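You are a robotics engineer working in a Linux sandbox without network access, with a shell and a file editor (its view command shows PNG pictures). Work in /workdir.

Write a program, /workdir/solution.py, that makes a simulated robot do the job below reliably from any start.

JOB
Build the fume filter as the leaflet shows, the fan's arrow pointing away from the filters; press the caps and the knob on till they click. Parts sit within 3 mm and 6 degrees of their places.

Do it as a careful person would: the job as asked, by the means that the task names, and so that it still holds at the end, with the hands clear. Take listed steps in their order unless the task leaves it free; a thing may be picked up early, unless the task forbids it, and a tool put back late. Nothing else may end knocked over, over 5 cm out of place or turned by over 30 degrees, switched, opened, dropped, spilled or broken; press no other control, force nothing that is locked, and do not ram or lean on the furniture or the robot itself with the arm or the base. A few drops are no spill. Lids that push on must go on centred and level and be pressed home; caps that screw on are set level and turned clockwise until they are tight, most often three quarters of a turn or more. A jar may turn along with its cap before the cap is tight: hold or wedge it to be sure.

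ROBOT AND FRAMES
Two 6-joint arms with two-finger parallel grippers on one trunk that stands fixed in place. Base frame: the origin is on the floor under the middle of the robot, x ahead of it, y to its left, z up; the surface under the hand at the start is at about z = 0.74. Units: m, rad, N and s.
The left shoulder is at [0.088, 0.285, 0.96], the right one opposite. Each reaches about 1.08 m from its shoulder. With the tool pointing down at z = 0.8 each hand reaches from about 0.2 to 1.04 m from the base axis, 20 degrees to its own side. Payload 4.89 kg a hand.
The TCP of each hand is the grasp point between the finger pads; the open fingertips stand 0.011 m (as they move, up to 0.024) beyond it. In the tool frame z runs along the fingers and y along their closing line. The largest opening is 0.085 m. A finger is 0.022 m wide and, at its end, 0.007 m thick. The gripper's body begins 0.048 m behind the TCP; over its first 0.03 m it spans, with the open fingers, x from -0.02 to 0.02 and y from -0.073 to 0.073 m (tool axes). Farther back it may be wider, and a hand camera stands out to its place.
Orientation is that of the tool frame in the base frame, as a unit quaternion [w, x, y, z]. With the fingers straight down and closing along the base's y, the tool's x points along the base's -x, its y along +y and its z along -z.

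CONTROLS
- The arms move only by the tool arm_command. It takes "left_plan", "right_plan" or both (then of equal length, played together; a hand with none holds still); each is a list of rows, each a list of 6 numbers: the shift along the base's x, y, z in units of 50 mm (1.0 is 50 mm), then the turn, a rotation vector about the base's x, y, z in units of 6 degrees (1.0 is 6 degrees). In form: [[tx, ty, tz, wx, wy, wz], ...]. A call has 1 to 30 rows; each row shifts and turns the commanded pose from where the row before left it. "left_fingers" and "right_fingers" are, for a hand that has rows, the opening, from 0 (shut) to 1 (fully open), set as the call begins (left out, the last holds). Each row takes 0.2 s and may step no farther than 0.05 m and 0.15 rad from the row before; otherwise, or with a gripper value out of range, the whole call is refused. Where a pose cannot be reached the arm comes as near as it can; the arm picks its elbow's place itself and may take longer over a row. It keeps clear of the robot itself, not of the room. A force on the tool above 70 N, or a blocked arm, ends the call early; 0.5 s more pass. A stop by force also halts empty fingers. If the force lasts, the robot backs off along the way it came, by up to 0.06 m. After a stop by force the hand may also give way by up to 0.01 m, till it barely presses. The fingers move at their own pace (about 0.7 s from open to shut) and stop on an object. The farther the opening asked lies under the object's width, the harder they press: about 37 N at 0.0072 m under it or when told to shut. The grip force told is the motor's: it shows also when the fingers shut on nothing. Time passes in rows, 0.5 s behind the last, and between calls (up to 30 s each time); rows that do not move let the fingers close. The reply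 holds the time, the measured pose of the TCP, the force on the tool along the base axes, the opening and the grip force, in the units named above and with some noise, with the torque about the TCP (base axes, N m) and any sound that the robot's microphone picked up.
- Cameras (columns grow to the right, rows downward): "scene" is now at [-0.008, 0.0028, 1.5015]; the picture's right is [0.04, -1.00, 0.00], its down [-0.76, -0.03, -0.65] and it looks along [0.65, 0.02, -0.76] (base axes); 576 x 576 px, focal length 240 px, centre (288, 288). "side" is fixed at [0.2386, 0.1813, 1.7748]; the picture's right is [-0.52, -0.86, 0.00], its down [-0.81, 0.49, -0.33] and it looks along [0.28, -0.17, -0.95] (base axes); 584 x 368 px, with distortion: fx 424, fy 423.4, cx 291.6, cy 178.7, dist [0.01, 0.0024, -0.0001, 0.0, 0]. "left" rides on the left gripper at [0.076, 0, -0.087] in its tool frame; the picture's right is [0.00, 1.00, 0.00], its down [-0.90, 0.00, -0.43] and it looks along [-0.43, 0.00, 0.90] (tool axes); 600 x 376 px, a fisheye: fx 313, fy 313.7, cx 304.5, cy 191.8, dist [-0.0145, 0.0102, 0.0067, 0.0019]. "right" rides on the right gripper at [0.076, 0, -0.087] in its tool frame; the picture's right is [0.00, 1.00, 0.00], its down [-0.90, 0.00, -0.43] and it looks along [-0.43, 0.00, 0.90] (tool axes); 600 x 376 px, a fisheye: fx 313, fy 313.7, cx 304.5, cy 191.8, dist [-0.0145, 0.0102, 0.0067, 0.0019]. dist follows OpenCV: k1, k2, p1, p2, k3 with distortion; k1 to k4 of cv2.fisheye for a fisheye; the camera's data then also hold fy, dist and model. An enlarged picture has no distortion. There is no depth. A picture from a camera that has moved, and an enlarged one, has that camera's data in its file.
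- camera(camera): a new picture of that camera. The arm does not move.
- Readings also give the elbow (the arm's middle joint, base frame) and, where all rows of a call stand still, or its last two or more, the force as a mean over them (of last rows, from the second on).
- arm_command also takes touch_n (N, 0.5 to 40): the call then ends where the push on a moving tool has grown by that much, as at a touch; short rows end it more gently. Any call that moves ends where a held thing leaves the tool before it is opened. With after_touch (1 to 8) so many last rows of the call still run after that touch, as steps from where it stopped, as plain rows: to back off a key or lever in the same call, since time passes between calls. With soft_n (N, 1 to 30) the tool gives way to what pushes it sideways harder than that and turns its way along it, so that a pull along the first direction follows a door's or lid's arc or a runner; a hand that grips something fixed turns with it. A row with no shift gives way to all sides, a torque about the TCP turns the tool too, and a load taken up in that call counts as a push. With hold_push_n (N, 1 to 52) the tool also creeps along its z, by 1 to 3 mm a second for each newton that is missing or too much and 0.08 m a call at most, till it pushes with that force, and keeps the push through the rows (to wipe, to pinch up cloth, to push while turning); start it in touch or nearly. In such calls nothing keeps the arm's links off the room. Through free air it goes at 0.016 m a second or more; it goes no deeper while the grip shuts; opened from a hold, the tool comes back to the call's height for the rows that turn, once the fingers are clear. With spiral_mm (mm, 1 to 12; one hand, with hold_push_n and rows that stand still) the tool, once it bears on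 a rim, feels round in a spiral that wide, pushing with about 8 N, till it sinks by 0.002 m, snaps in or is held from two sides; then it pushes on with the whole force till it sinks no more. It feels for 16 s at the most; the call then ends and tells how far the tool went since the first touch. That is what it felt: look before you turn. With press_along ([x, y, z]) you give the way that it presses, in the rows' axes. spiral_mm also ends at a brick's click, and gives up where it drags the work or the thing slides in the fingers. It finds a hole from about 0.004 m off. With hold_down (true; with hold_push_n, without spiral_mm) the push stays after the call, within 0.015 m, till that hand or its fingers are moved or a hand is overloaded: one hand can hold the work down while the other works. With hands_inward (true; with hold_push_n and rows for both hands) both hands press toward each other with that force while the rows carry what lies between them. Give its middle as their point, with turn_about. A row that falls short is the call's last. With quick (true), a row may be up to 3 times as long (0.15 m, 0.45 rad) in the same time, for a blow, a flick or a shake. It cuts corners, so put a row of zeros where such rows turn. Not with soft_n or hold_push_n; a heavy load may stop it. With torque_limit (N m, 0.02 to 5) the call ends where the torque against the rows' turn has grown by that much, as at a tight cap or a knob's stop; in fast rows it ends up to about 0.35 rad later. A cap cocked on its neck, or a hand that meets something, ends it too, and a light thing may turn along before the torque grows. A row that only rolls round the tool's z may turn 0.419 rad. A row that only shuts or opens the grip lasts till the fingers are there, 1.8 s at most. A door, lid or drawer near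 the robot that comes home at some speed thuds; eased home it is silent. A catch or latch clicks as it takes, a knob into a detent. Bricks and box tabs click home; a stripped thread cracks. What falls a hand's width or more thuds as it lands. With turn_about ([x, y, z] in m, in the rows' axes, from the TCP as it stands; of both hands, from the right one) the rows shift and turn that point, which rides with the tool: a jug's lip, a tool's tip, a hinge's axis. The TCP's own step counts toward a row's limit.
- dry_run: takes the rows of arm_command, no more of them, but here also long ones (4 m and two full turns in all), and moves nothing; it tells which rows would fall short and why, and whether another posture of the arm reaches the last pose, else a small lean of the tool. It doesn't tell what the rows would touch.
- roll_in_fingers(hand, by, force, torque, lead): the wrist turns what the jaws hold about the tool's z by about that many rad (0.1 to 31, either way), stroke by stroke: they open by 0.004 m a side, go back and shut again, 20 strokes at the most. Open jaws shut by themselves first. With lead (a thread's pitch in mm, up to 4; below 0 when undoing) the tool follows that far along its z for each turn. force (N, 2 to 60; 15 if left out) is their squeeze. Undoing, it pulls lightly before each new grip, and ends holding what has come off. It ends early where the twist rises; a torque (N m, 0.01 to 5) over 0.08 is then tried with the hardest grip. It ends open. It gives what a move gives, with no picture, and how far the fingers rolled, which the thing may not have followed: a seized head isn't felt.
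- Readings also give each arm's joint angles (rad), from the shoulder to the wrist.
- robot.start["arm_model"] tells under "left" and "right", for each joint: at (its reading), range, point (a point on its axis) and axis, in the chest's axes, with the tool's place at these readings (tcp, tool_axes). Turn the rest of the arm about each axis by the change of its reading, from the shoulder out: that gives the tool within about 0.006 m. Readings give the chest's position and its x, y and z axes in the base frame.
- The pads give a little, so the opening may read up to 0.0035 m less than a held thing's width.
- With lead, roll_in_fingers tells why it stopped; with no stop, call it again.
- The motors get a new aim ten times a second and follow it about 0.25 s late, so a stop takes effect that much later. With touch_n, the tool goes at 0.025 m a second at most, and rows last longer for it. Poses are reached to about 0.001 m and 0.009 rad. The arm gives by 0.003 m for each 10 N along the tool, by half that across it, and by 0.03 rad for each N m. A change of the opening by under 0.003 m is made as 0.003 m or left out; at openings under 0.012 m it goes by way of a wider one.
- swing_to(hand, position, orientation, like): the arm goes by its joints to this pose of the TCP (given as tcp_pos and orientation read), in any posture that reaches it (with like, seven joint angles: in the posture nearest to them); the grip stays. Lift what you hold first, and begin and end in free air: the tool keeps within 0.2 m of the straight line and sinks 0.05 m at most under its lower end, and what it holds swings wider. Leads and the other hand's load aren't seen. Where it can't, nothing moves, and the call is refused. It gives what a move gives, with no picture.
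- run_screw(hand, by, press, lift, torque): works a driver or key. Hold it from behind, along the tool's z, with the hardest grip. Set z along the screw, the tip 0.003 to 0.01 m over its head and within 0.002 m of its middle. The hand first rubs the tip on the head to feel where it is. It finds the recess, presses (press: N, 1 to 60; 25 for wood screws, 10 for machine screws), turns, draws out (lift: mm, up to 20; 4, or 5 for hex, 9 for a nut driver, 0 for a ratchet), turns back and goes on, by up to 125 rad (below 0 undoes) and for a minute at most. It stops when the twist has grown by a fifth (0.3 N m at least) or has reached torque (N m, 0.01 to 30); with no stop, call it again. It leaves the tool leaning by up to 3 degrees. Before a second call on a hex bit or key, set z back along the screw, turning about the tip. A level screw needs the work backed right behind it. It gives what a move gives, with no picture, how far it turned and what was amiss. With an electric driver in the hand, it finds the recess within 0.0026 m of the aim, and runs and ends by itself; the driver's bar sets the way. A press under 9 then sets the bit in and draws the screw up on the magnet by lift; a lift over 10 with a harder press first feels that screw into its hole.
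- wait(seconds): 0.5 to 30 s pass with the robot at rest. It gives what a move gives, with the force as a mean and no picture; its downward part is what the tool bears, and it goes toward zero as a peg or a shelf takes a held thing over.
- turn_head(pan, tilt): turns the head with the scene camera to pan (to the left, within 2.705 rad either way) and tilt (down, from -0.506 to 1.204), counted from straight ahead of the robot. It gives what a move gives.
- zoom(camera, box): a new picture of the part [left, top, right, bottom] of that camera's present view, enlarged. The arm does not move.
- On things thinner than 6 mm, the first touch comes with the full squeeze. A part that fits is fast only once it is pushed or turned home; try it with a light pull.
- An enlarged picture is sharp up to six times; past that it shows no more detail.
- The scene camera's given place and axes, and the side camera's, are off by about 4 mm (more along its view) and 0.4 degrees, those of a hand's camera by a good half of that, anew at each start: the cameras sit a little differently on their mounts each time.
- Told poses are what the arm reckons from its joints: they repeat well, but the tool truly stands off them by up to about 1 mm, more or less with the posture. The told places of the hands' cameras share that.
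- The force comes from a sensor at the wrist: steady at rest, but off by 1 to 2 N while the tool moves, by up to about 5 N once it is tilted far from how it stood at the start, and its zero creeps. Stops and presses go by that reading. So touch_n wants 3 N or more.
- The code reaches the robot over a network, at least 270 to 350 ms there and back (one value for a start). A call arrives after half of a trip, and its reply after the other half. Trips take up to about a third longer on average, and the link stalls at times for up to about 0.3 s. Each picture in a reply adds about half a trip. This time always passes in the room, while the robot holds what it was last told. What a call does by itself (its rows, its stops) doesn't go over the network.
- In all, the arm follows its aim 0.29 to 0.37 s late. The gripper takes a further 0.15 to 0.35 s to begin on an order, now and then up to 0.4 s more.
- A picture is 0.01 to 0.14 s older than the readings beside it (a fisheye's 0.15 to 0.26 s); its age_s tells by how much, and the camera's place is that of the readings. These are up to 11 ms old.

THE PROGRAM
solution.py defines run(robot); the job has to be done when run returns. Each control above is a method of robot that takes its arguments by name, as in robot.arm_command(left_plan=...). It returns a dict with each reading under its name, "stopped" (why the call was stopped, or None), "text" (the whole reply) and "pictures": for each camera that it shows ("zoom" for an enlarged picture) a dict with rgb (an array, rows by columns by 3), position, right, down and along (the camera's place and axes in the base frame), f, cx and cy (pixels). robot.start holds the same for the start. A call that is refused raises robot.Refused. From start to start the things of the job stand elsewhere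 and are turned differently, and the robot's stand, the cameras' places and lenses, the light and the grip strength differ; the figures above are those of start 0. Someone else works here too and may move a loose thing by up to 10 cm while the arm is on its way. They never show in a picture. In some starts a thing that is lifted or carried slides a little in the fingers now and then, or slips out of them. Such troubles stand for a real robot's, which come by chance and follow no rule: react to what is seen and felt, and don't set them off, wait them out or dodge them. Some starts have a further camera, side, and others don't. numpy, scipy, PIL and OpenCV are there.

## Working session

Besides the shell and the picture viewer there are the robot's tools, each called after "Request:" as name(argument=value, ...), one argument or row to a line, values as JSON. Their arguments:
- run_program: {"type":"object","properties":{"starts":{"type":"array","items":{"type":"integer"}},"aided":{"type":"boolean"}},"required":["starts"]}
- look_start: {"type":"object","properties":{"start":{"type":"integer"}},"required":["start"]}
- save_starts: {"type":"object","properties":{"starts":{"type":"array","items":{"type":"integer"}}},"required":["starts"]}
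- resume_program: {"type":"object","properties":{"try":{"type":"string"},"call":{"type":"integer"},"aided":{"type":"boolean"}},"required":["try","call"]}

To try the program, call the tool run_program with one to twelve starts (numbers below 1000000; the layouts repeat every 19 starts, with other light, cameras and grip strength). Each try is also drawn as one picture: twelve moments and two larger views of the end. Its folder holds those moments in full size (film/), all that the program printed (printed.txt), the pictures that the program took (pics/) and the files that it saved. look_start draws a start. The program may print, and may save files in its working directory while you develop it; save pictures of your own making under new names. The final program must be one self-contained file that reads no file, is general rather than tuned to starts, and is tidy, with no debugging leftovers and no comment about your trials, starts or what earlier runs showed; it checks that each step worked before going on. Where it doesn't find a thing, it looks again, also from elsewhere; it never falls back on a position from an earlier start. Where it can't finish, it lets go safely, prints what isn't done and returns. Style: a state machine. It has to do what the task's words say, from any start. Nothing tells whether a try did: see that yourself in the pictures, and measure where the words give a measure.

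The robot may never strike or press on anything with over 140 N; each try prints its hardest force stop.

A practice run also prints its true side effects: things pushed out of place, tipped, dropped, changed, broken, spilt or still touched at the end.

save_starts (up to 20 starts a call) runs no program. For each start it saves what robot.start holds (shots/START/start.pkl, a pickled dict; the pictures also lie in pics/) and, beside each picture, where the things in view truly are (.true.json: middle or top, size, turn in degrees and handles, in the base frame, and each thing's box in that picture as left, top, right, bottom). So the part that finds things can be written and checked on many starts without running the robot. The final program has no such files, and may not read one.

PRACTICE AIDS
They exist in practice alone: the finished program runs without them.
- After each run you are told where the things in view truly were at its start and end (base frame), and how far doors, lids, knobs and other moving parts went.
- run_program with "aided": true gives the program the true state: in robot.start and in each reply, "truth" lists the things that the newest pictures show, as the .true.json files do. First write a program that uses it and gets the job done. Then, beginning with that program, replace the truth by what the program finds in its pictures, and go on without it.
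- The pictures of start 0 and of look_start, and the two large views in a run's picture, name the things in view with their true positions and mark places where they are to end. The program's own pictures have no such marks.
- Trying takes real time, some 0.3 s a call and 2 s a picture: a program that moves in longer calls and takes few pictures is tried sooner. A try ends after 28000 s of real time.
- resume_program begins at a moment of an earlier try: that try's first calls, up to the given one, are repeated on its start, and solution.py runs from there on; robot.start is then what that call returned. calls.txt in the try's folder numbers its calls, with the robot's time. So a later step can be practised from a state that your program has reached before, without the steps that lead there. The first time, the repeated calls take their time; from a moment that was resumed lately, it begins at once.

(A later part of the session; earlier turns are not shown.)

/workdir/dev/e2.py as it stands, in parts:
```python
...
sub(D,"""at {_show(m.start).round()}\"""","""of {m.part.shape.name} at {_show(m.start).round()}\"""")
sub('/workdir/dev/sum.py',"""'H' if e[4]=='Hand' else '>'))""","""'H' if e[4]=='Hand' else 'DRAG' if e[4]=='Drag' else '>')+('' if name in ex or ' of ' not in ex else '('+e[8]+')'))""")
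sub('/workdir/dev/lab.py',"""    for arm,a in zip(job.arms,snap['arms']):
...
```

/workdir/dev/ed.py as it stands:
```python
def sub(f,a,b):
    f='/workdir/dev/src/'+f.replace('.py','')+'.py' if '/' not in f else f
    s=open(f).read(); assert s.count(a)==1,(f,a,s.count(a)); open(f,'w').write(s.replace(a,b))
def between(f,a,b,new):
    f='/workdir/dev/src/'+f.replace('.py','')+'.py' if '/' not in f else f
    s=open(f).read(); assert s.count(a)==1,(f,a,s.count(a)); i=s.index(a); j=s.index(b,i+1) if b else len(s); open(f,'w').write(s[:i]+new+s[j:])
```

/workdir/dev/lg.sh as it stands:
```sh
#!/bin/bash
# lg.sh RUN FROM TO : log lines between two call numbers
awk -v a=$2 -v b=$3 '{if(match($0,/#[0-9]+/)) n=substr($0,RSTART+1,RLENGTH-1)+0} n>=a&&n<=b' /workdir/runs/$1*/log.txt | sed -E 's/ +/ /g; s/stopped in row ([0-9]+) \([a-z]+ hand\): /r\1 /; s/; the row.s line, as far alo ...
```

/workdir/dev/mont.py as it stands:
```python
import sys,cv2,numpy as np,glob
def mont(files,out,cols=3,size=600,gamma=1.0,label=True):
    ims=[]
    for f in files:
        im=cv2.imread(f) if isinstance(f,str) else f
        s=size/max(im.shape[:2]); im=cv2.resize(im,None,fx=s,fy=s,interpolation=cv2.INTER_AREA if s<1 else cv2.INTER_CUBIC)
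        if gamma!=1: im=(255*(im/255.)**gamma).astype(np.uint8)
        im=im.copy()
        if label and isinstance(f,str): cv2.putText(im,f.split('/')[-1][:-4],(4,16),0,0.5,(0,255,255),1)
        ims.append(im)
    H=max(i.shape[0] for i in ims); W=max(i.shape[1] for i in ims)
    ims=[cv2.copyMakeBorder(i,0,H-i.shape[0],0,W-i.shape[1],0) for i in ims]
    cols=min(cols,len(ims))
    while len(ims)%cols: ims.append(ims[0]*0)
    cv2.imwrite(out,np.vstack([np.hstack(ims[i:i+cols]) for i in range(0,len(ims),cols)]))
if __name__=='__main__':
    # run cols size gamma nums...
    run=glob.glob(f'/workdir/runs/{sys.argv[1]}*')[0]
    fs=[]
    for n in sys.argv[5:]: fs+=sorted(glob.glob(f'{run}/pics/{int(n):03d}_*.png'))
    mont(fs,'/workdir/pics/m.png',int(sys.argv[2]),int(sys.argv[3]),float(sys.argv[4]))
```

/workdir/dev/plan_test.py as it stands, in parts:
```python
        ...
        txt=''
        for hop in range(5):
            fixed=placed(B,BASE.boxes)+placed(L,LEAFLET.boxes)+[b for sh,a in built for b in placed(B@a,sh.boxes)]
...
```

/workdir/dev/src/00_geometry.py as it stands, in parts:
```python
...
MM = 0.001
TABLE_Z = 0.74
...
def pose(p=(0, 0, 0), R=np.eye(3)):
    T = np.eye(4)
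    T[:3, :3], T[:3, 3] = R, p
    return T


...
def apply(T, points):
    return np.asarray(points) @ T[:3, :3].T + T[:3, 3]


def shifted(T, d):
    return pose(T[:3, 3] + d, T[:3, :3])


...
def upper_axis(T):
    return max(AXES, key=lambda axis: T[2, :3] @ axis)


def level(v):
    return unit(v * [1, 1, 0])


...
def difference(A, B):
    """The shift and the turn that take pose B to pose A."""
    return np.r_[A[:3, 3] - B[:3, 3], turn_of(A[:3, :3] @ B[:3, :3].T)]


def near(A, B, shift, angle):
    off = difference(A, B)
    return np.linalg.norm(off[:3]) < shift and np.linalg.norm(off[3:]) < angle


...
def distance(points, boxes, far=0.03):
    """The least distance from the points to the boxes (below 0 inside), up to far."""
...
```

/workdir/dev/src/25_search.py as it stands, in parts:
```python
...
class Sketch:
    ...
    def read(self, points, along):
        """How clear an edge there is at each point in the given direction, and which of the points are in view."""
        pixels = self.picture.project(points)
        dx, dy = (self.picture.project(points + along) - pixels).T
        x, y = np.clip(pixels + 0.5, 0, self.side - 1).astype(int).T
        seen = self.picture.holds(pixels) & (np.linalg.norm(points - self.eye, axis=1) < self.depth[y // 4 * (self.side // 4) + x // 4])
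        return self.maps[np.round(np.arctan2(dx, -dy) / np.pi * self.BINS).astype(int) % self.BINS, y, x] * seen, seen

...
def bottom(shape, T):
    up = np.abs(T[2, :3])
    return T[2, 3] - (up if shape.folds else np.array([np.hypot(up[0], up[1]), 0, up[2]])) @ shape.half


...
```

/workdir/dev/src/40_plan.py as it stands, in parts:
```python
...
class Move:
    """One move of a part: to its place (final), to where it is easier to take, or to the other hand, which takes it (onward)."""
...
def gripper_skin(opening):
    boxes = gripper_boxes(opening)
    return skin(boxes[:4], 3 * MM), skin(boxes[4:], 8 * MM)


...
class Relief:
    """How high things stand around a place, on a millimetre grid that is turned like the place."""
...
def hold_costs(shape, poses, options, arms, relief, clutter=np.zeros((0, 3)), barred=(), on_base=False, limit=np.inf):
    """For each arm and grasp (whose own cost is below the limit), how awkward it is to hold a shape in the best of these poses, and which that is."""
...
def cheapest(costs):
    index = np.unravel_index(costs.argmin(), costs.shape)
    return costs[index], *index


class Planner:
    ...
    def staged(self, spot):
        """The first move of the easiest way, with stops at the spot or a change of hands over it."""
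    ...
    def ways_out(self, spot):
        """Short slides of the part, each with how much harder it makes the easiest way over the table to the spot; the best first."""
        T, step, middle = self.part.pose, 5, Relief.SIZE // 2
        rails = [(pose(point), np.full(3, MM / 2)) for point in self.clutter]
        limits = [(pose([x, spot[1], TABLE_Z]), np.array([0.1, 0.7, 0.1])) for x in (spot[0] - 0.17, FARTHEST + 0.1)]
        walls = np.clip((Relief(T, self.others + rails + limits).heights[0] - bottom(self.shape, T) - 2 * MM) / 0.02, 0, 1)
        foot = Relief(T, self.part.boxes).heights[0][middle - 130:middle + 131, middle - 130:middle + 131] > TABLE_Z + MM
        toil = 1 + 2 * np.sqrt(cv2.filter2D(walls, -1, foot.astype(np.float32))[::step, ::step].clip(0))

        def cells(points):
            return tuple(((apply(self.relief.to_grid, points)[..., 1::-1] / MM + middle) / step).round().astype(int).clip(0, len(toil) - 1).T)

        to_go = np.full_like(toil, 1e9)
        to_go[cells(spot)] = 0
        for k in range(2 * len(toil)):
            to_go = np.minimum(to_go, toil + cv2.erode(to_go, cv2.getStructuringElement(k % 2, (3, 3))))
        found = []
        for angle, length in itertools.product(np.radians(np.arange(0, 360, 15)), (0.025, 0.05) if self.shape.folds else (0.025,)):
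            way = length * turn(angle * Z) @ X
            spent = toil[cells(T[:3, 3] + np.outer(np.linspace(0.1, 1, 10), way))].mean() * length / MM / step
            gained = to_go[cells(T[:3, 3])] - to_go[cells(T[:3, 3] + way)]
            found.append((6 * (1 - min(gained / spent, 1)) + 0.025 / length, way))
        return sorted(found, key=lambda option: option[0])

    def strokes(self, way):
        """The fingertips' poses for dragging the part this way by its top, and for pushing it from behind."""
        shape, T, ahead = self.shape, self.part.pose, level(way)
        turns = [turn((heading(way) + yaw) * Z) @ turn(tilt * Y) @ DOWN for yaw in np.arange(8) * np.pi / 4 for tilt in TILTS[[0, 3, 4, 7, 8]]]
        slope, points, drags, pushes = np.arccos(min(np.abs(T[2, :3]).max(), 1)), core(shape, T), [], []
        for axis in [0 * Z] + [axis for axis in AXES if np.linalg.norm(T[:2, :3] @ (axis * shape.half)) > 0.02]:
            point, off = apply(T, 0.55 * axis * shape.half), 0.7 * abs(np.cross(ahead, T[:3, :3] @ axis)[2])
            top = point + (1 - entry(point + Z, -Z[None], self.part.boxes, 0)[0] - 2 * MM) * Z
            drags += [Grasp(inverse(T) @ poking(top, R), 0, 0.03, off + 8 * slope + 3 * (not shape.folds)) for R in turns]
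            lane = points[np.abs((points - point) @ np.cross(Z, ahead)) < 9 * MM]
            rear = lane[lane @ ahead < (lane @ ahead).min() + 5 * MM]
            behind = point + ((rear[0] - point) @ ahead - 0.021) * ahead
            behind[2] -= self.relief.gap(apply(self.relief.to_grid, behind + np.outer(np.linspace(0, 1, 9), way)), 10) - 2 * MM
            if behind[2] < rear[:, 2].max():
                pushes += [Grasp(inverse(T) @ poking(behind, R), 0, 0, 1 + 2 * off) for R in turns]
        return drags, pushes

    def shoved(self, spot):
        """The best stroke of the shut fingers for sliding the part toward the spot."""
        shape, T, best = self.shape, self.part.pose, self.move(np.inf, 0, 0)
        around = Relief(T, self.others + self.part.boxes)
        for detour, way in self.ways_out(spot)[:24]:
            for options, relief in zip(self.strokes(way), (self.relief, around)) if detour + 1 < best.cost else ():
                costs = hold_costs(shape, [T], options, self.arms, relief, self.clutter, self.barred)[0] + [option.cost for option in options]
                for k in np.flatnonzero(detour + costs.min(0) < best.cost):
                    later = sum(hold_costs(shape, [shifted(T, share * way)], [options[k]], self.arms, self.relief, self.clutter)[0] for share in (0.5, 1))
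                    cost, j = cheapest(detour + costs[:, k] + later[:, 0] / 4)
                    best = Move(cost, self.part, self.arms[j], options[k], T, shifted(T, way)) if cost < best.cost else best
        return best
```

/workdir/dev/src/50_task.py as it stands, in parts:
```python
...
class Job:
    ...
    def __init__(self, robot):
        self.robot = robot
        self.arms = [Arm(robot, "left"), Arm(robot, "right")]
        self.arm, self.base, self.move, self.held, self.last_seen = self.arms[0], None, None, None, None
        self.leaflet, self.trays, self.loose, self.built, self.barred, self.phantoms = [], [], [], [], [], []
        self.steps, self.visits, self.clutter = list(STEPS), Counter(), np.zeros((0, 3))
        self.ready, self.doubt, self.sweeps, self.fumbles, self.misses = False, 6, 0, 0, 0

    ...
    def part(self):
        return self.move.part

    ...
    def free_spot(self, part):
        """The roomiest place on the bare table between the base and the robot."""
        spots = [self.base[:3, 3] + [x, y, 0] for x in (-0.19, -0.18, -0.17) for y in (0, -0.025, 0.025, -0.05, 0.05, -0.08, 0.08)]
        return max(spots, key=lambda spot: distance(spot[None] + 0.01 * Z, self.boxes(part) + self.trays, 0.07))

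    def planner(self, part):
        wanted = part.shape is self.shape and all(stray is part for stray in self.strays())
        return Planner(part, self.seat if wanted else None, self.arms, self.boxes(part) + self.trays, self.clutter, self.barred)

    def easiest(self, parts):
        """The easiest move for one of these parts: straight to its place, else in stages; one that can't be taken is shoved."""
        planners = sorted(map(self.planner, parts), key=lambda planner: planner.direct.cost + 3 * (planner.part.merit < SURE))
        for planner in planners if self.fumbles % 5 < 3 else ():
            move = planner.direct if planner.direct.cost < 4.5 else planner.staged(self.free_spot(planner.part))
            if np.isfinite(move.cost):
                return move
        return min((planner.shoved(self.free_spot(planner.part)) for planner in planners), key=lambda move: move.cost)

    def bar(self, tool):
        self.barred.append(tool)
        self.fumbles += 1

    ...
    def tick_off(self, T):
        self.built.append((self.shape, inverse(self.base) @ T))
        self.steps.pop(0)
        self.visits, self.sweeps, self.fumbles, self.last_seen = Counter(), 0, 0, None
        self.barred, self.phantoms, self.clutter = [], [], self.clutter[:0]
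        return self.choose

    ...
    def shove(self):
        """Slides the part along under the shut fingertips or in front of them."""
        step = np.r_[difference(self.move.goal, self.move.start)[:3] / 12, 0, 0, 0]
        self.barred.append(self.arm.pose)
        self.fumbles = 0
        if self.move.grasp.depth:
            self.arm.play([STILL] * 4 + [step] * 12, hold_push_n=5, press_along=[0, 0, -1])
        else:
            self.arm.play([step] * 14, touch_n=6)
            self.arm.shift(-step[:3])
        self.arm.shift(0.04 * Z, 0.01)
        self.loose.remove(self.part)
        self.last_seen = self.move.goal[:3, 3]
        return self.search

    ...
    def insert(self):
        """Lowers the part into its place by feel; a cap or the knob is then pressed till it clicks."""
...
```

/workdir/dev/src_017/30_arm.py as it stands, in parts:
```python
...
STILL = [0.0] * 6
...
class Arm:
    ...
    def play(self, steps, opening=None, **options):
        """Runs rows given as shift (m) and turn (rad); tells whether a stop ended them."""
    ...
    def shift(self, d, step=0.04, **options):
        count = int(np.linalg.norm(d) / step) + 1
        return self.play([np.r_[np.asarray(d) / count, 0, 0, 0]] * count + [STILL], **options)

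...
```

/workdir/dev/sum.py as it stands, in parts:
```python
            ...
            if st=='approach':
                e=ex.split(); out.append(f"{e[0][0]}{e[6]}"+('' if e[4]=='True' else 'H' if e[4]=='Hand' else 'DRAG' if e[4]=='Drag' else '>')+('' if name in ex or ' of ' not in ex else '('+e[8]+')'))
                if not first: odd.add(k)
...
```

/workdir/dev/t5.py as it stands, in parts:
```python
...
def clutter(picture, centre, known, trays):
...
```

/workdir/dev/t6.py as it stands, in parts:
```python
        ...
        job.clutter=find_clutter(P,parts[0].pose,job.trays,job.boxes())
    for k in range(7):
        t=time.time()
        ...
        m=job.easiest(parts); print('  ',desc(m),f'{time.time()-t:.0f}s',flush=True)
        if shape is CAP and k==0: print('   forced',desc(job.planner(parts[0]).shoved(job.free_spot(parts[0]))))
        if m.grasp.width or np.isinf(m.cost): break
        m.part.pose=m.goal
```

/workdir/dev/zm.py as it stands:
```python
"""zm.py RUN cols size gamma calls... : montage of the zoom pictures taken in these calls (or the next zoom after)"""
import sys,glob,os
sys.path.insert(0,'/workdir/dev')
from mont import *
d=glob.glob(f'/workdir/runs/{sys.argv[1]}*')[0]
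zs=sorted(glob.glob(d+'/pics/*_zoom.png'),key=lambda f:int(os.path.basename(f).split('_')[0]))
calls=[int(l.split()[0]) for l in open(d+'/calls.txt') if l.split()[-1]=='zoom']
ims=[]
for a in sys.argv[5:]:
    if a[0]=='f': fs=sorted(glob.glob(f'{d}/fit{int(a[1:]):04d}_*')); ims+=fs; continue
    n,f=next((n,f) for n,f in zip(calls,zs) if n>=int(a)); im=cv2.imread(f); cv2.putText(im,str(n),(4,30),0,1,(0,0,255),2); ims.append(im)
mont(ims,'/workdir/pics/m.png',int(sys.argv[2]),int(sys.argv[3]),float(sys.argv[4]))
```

```bash
cd /workdir && python3 - <<'E'
import sys; sys.path.insert(0,'dev')
from ed import *
P='40_plan'
between(P,'        walls = np.clip((Relief','        def cells','''        heights = Relief(T, self.others + rails + limits).heights[0] - 2 * MM
        foot = Relief(T, self.part.boxes).heights[0][middle - 130:middle + 131, middle - 130:middle + 131] > TABLE_Z + MM
        toil, underside = np.float32(1), T[2, 3] - abs(upper_axis(T) @ self.shape.half)
        for height, weight in ((bottom(self.shape, T), 0.1), (underside, 3)):
            overlap = cv2.filter2D((heights > height).astype(np.float32), -1, foot.astype(np.float32))
            toil = toil + weight * np.sqrt(overlap[::step, ::step].clip(0))

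''')
sub(P,'''            behind = point + ((rear[0] - point) @ ahead - 0.021) * ahead
''','''            behind = point + ((rear[0] - point) @ ahead - (0.021 if np.ptp(points[:, 2]) < 0.03 else 0.038)) * ahead
''')
sub(P,'off + 8 * slope + 3','off + 14 * slope + 3')
between(P,'    def shoved(self, spot):',None,'''    def shoved(self, spot, earlier):
        """The best stroke of the shut fingers for sliding the part toward the spot, other than those made from here before."""
        shape, T, best = self.shape, self.part.pose, self.move(np.inf, 0, 0)
        around, earlier = Relief(T, self.others + self.part.boxes), [move for move in earlier if near(move.start, T, 0.012, np.pi)]
        for detour, way in self.ways_out(spot)[:30]:
            for options, relief in zip(self.strokes(way), (self.relief, around)) if detour < best.cost else ():
                extra = [detour + option.cost + sum(max(level(way) @ level((move.goal - move.start)[:3, 3]), 0) ** 4
                                                    * (6 if move.grasp.depth == option.depth else 1.5) for move in earlier) for option in options]
                if min(extra, default=np.inf) > best.cost:
                    continue
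                costs = hold_costs(shape, [T], options, self.arms, relief, self.clutter, self.barred)[0] + extra
                for k in np.flatnonzero(costs.min(0) < best.cost):
                    later = sum(hold_costs(shape, [shifted(T, share * way)], [options[k]], self.arms, self.relief, self.clutter)[0] for share in (0.5, 1))
                    cost, j = cheapest(costs[:, k] + later[:, 0] / 4)
                    best = Move(cost, self.part, self.arms[j], options[k], T, shifted(T, way)) if cost < best.cost else best
        return best

''')
T='50_task'
between(T,'        for planner in planners if self.fumbles','    def bar(','''        for planner in planners:
            if self.fumbles % 4 < 2 or planner.part.pose[2, 3] - bottom(planner.shape, planner.part.pose) > 0.035:
                move = planner.direct if planner.direct.cost < 4.5 else planner.staged(self.free_spot(planner.part))
                if np.isfinite(move.cost):
                    return move
        return min((planner.shoved(self.free_spot(planner.part), self.shoves) for planner in planners), key=lambda move: move.cost)

''')
sub(T,'''        self.barred.append(self.arm.pose)
        self.fumbles = 0
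''','''        self.shoves.append(self.move)
        self.fumbles = 0
''')
sub(T,'self.barred, self.phantoms, self.clutter = [], [], self.clutter[:0]','self.barred, self.shoves, self.phantoms, self.clutter = [], [], [], self.clutter[:0]')
sub(T,'self.leaflet, self.trays, self.loose, self.built, self.barred, self.phantoms = [], [], [], [], [], []','self.leaflet, self.trays, self.loose, self.built, self.barred, self.shoves, self.phantoms = [], [], [], [], [], [], []')
s=open('dev/t6.py').read().replace("shoved(job.free_spot(parts[0]))","shoved(job.free_spot(parts[0]),[])").replace("m.part.pose=m.goal","job.shoves.append(m)\n        if not os.environ.get('STUCK'): m.part.pose=m.goal").replace("range(7)","range(5)")
open('dev/t6.py','w').write(s)
s=open('dev/sum.py').read().replace("'DRAG' if e[4]=='Drag'","e[4].upper() if e[4] in('Drag','Push')"); open('dev/sum.py','w').write(s)
E
(dev/py dev/t6.py 0 1 2 6 > /tmp/a.txt 2>&1 &  STUCK=1 dev/py dev/t6.py 1 5 3 > /tmp/b.txt 2>&1; wait; cat /tmp/a.txt /tmp/b.txt)
```

```text
017_start115 345
   end grille [679. 209. 752.] left push 3.7 tool [741. 192. 766.] z [-0. -0. -1.] y [-1.   0.3  0. ] way [-48.  13.] 3s
   end grille [631. 222. 752.] left push 4.9 tool [691. 238. 766.] z [-0. -0. -1.] y [1.  0.3 0. ] way [-24.  -6.] 2s
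   end grille [607. 215. 752.] left drag 4.1 tool [607. 215. 776.] z [-0. -0. -1.] y [0.3 1.  0. ] way [-43. -25.] 3s
   end grille [563. 190. 752.] left hand 9.0 tool [596. 192. 762.] z [-0.  -0.2 -1. ] y [ 0.   1.  -0.2] 2s
017_start130 301
   carbon cassette [749.  46. 783.] right push 6.0 tool [752. -38. 787.] z [-0.2  0.6 -0.8] y [ 1.   0.3 -0. ] way [-6. 24.] 6s
   carbon cassette [742.  70. 783.] left drag 8.9 tool [742.  70. 814.] z [ 0. -0. -1.] y [-0.3  1.   0. ] way [-6. 24.] 6s
   carbon cassette [736.  94. 783.] left hand 9.7 tool [726. 126. 793.] z [ 0.5 -0.  -0.8] y [0.8 0.1 0.5] 5s
017_start117 306
   carbon cassette [846. -13. 785.] right drag 10.6 tool [846. -13. 817.] z [ 0. -0. -1.] y [-0.7  0.7  0. ] way [-25.   0.] 6s
   carbon cassette [821. -13. 785.] right drag 8.5 tool [821. -13. 817.] z [ 0. -0. -1.] y [-1.  0.  0.] way [-50.   0.] 5s
   carbon cassette [771. -13. 785.] right hand 10.1 tool [739. -21. 793.] z [ 0.3 -0.4 -0.9] y [-0.3  0.8 -0.5] 4s
017_start121 308
   carbon cassette [835. -54. 769.] right drag 1.1 tool [836. -76. 799.] z [-0. -0. -1.] y [0. 1. 0.] way [  0. -50.] 17s
   carbon cassette [ 835. -104.  769.] right drag 0.6 tool [ 835. -104.  799.] z [-0. -0. -1.] y [0. 1. 0.] way [  0. -50.] 16s
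   carbon cassette [ 835. -154.  769.] right stage 3.8 tool [ 835. -154.  776.] z [-0.  0. -1.] y [-0.  1.  0.] 7s
017_start130 301
   carbon cassette [749.  46. 783.] right push 6.0 tool [752. -38. 787.] z [-0.2  0.6 -0.8] y [ 1.   0.3 -0. ] way [-6. 24.] 6s
   carbon cassette [749.  46. 783.] left drag 9.9 tool [749.  46. 814.] z [ 0. -0. -1.] y [-0.3  1.   0. ] way [-13.  48.] 6s
   carbon cassette [749.  46. 783.] left push 12.6 tool [729. 118. 787.] z [ 0.1 -0.3 -0.9] y [ 1.   0.3 -0. ] way [  6. -24.] 7s
   carbon cassette [749.  46. 783.] right push 13.0 tool [771. -35. 787.] z [ 0.2  0.6 -0.8] y [ 1.  -0.3 -0. ] way [-12.  22.] 6s
   carbon cassette [749.  46. 783.] right drag 16.0 tool [749.  46. 814.] z [ 0. -0. -1.] y [0. 1. 0.] way [  0. -50.] 7s
017_start131 148
   post [714. 200. 760.] left push 8.9 tool [754. 196. 791.] z [-0.4  0.4 -0.8] y [0.7 0.7 0. ] way [-50.   0.] 7s
   post [714. 200. 760.] left drag 11.8 tool [698. 183. 794.] z [-0.  -0.3 -0.9] y [-1.  0. -0.] way [-50.   0.] 6s
   post [714. 200. 760.] left drag 13.0 tool [714. 200. 792.] z [-0. -0. -1.] y [1.  0.3 0. ] way [ 43. -25.] 7s
   post [714. 200. 760.] left drag 13.8 tool [698. 184. 792.] z [-0. -0. -1.] y [0. 1. 0.] way [  0. -25.] 7s
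   post [714. 200. 760.] left push 14.4 tool [769. 218. 791.] z [-0.3  0.5 -0.8] y [0.9 0.5 0. ] way [-43. -25.] 7s
017_start117 321
   carbon cassette [846. -11. 768.] right drag 4.7 tool [846. -11. 798.] z [ 0. -0. -1.] y [-1.  0.  0.] way [-50.   0.] 5s
   carbon cassette [846. -11. 768.] right drag 5.1 tool [846. -11. 798.] z [ 0. -0. -1.] y [0. 1. 0.] way [  0. -50.] 5s
   carbon cassette [846. -11. 768.] right drag 10.4 tool [846. -11. 798.] z [ 0. -0. -1.] y [-1.  -0.3  0. ] way [-48. -13.] 6s
   carbon cassette [846. -11. 768.] right drag 10.8 tool [825. -22. 798.] z [ 0. -0. -1.] y [-0.3  1.  -0. ] way [ 13. -48.] 6s
   carbon cassette [846. -11. 768.] right drag 11.6 tool [825. -22. 798.] z [ 0. -0. -1.] y [-0.3  1.  -0. ] way [12. 22.] 7s
```

```bash
cd /workdir && python3 - <<'E'
import sys; sys.path.insert(0,'dev')
from ed import *
between('50_task','        step = np.r_[difference(self.move.goal','        self.arm.shift(0.04 * Z, 0.01)\n        self.loose.remove','''        arm, way = self.arm, (self.move.goal - self.move.start)[:3, 3]
        self.shoves.append(self.move)
        self.fumbles = 0
        if self.move.grasp.depth:
            arm.play([STILL] * 4 + [np.r_[way / 12, 0, 0, 0]] * 12, hold_push_n=5, press_along=[0, 0, -1])
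        else:
            arm.shift(way + distance(apply(arm.pose, np.vstack(gripper_skin(0))), self.part.boxes) * level(way), 0.004, touch_n=6)
            arm.shift(-4 * MM * level(way))
''')
sub('50_task','''        self.arm.shift(0.04 * Z, 0.01)
        self.loose.remove''','''        arm.shift(0.04 * Z, 0.01)
        self.loose.remove''')
E
dev/lg.sh 017_start116 572 603 200 | grep "stock\|merit\|^search" | cut -c1-200; grep -m1 stock runs/017_start116/log.txt | tr '|' '\n' | grep "cap\|knob"; dev/lg.sh 017_start132 577 588 200 | grep "stock\|merit\|^search" | cut -c1-200;  grep -m1 stock runs/017_start132/log.txt | tr '|' '\n' | grep "cap\|knob"; python3 dev/zm.py 017_start116 4 300 1 574 576 578 580 582 584 586 594 596 598 600 602
```

```text
 merit=0.39
search [17 cap] #574 1450s cpu 199 
 stock [ 559. 175. 759.] new: gone: [] moved: [('knob', [0, 0, 0, 0, 0, 0])]
search [17 cap] #580 1463s cpu 201 
 stock [ 748. 298. 741.] new: gone: [] moved: [('knob', [0, 1, -1, 5, -4, 0])]
search [17 cap] #586 1480s cpu 204 
 stock [ 748. -322. 741.] new: gone: [] moved: []
search [17 cap] #593 1501s cpu 209 
 stock [718. -12. 741.] new: cap 0.78 [559, 175, 757, -162, 0, -26] gone: [] moved: [('knob', [0, 0, 1, -5, 4, 0])]
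 merit=0.82
 cap 0.75 [762, 402, 756, 0, 0, 0] 
 cap 0.69 [569, 330, 756, 0, 0, 0] 
 cap 0.69 [557, 183, 756, 0, 0, 0] 
 cap 0.59 [569, 380, 756, 0, 0, 0] 
 knob 0.59 [567, 115, 748, 0, 0, 0] gone: [] moved: []
 merit=0.00
search [17 cap] #579 1476s cpu 214 
 stock [ 610. 508. 756.] new: cap 0.82 [630, 553, 747, -180, 0, 0] gone: [] moved: []
 merit=0.97
 cap 0.73 [797, 266, 756, 0, 0, 0] 
 cap 0.61 [759, 509, 756, 0, 0, 0] 
 cap 0.53 [621, 493, 756, 0, 0, 0] 
 knob 0.70 [631, 302, 758, 0, 0, 0] gone: [] moved: []
```

View /workdir/pics/m.png

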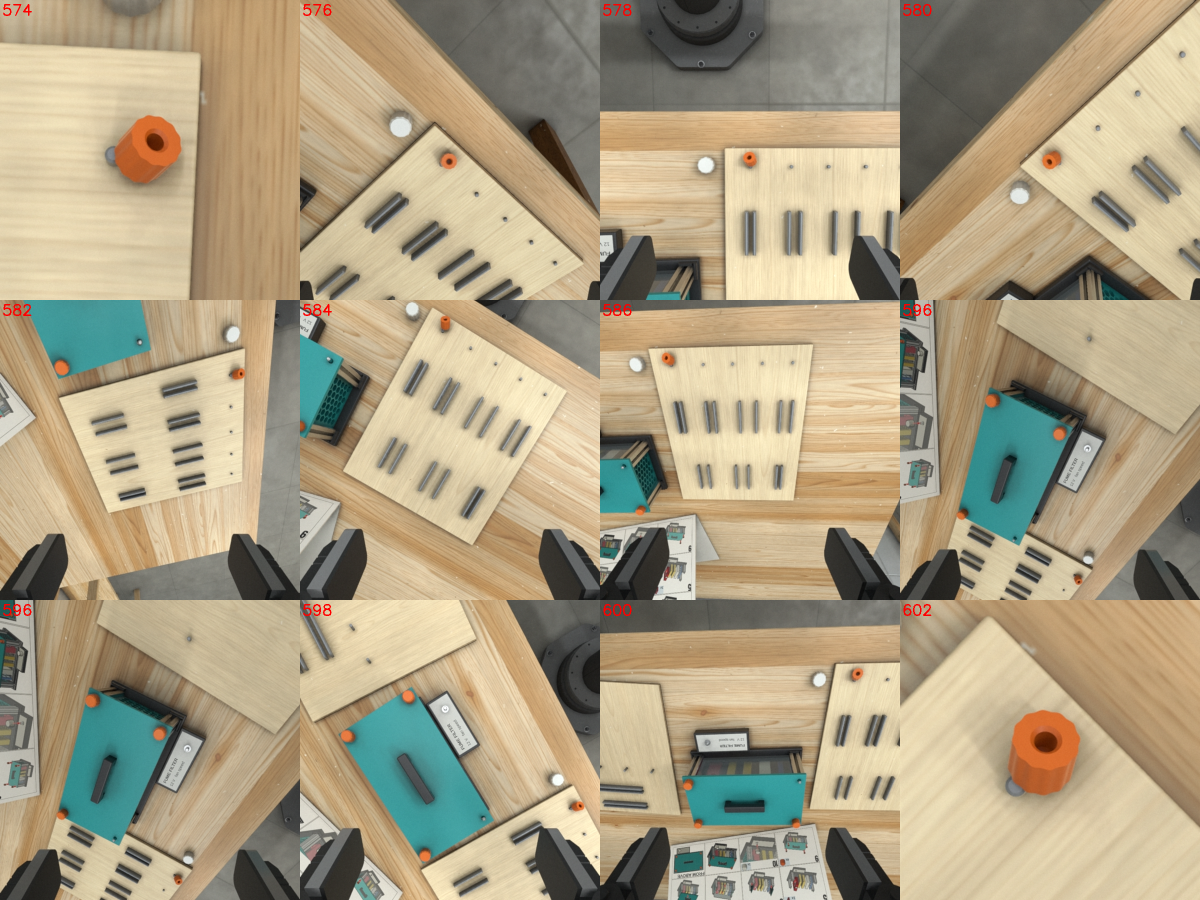

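```bash
cd /workdir; wc -l dev/src/*.py; ls; ls runs 2>/dev/null | tail -30
```

```text
   146 dev/src/00_geometry.py
   192 dev/src/10_models.py
   215 dev/src/20_vision.py
   338 dev/src/25_search.py
   207 dev/src/30_arm.py
   289 dev/src/40_plan.py
   597 dev/src/50_task.py
   119 dev/src/90_debug.py
  2103 total
dev
pics
runs
shots
solution.py
start0
tools_truth.py
014_start63
014_start64
014_start67
014_start73
014_start74
014_start75
015_start76
015_start79
015_start83
015_start93
016_start103
016_start104
016_start107
016_start108
016_start109
016_start110
016_start97
016_start99
017_start114
017_start115
017_start116
017_start117
017_start119
017_start120
017_start121
017_start124
017_start125
017_start130
017_start131
017_start132
```

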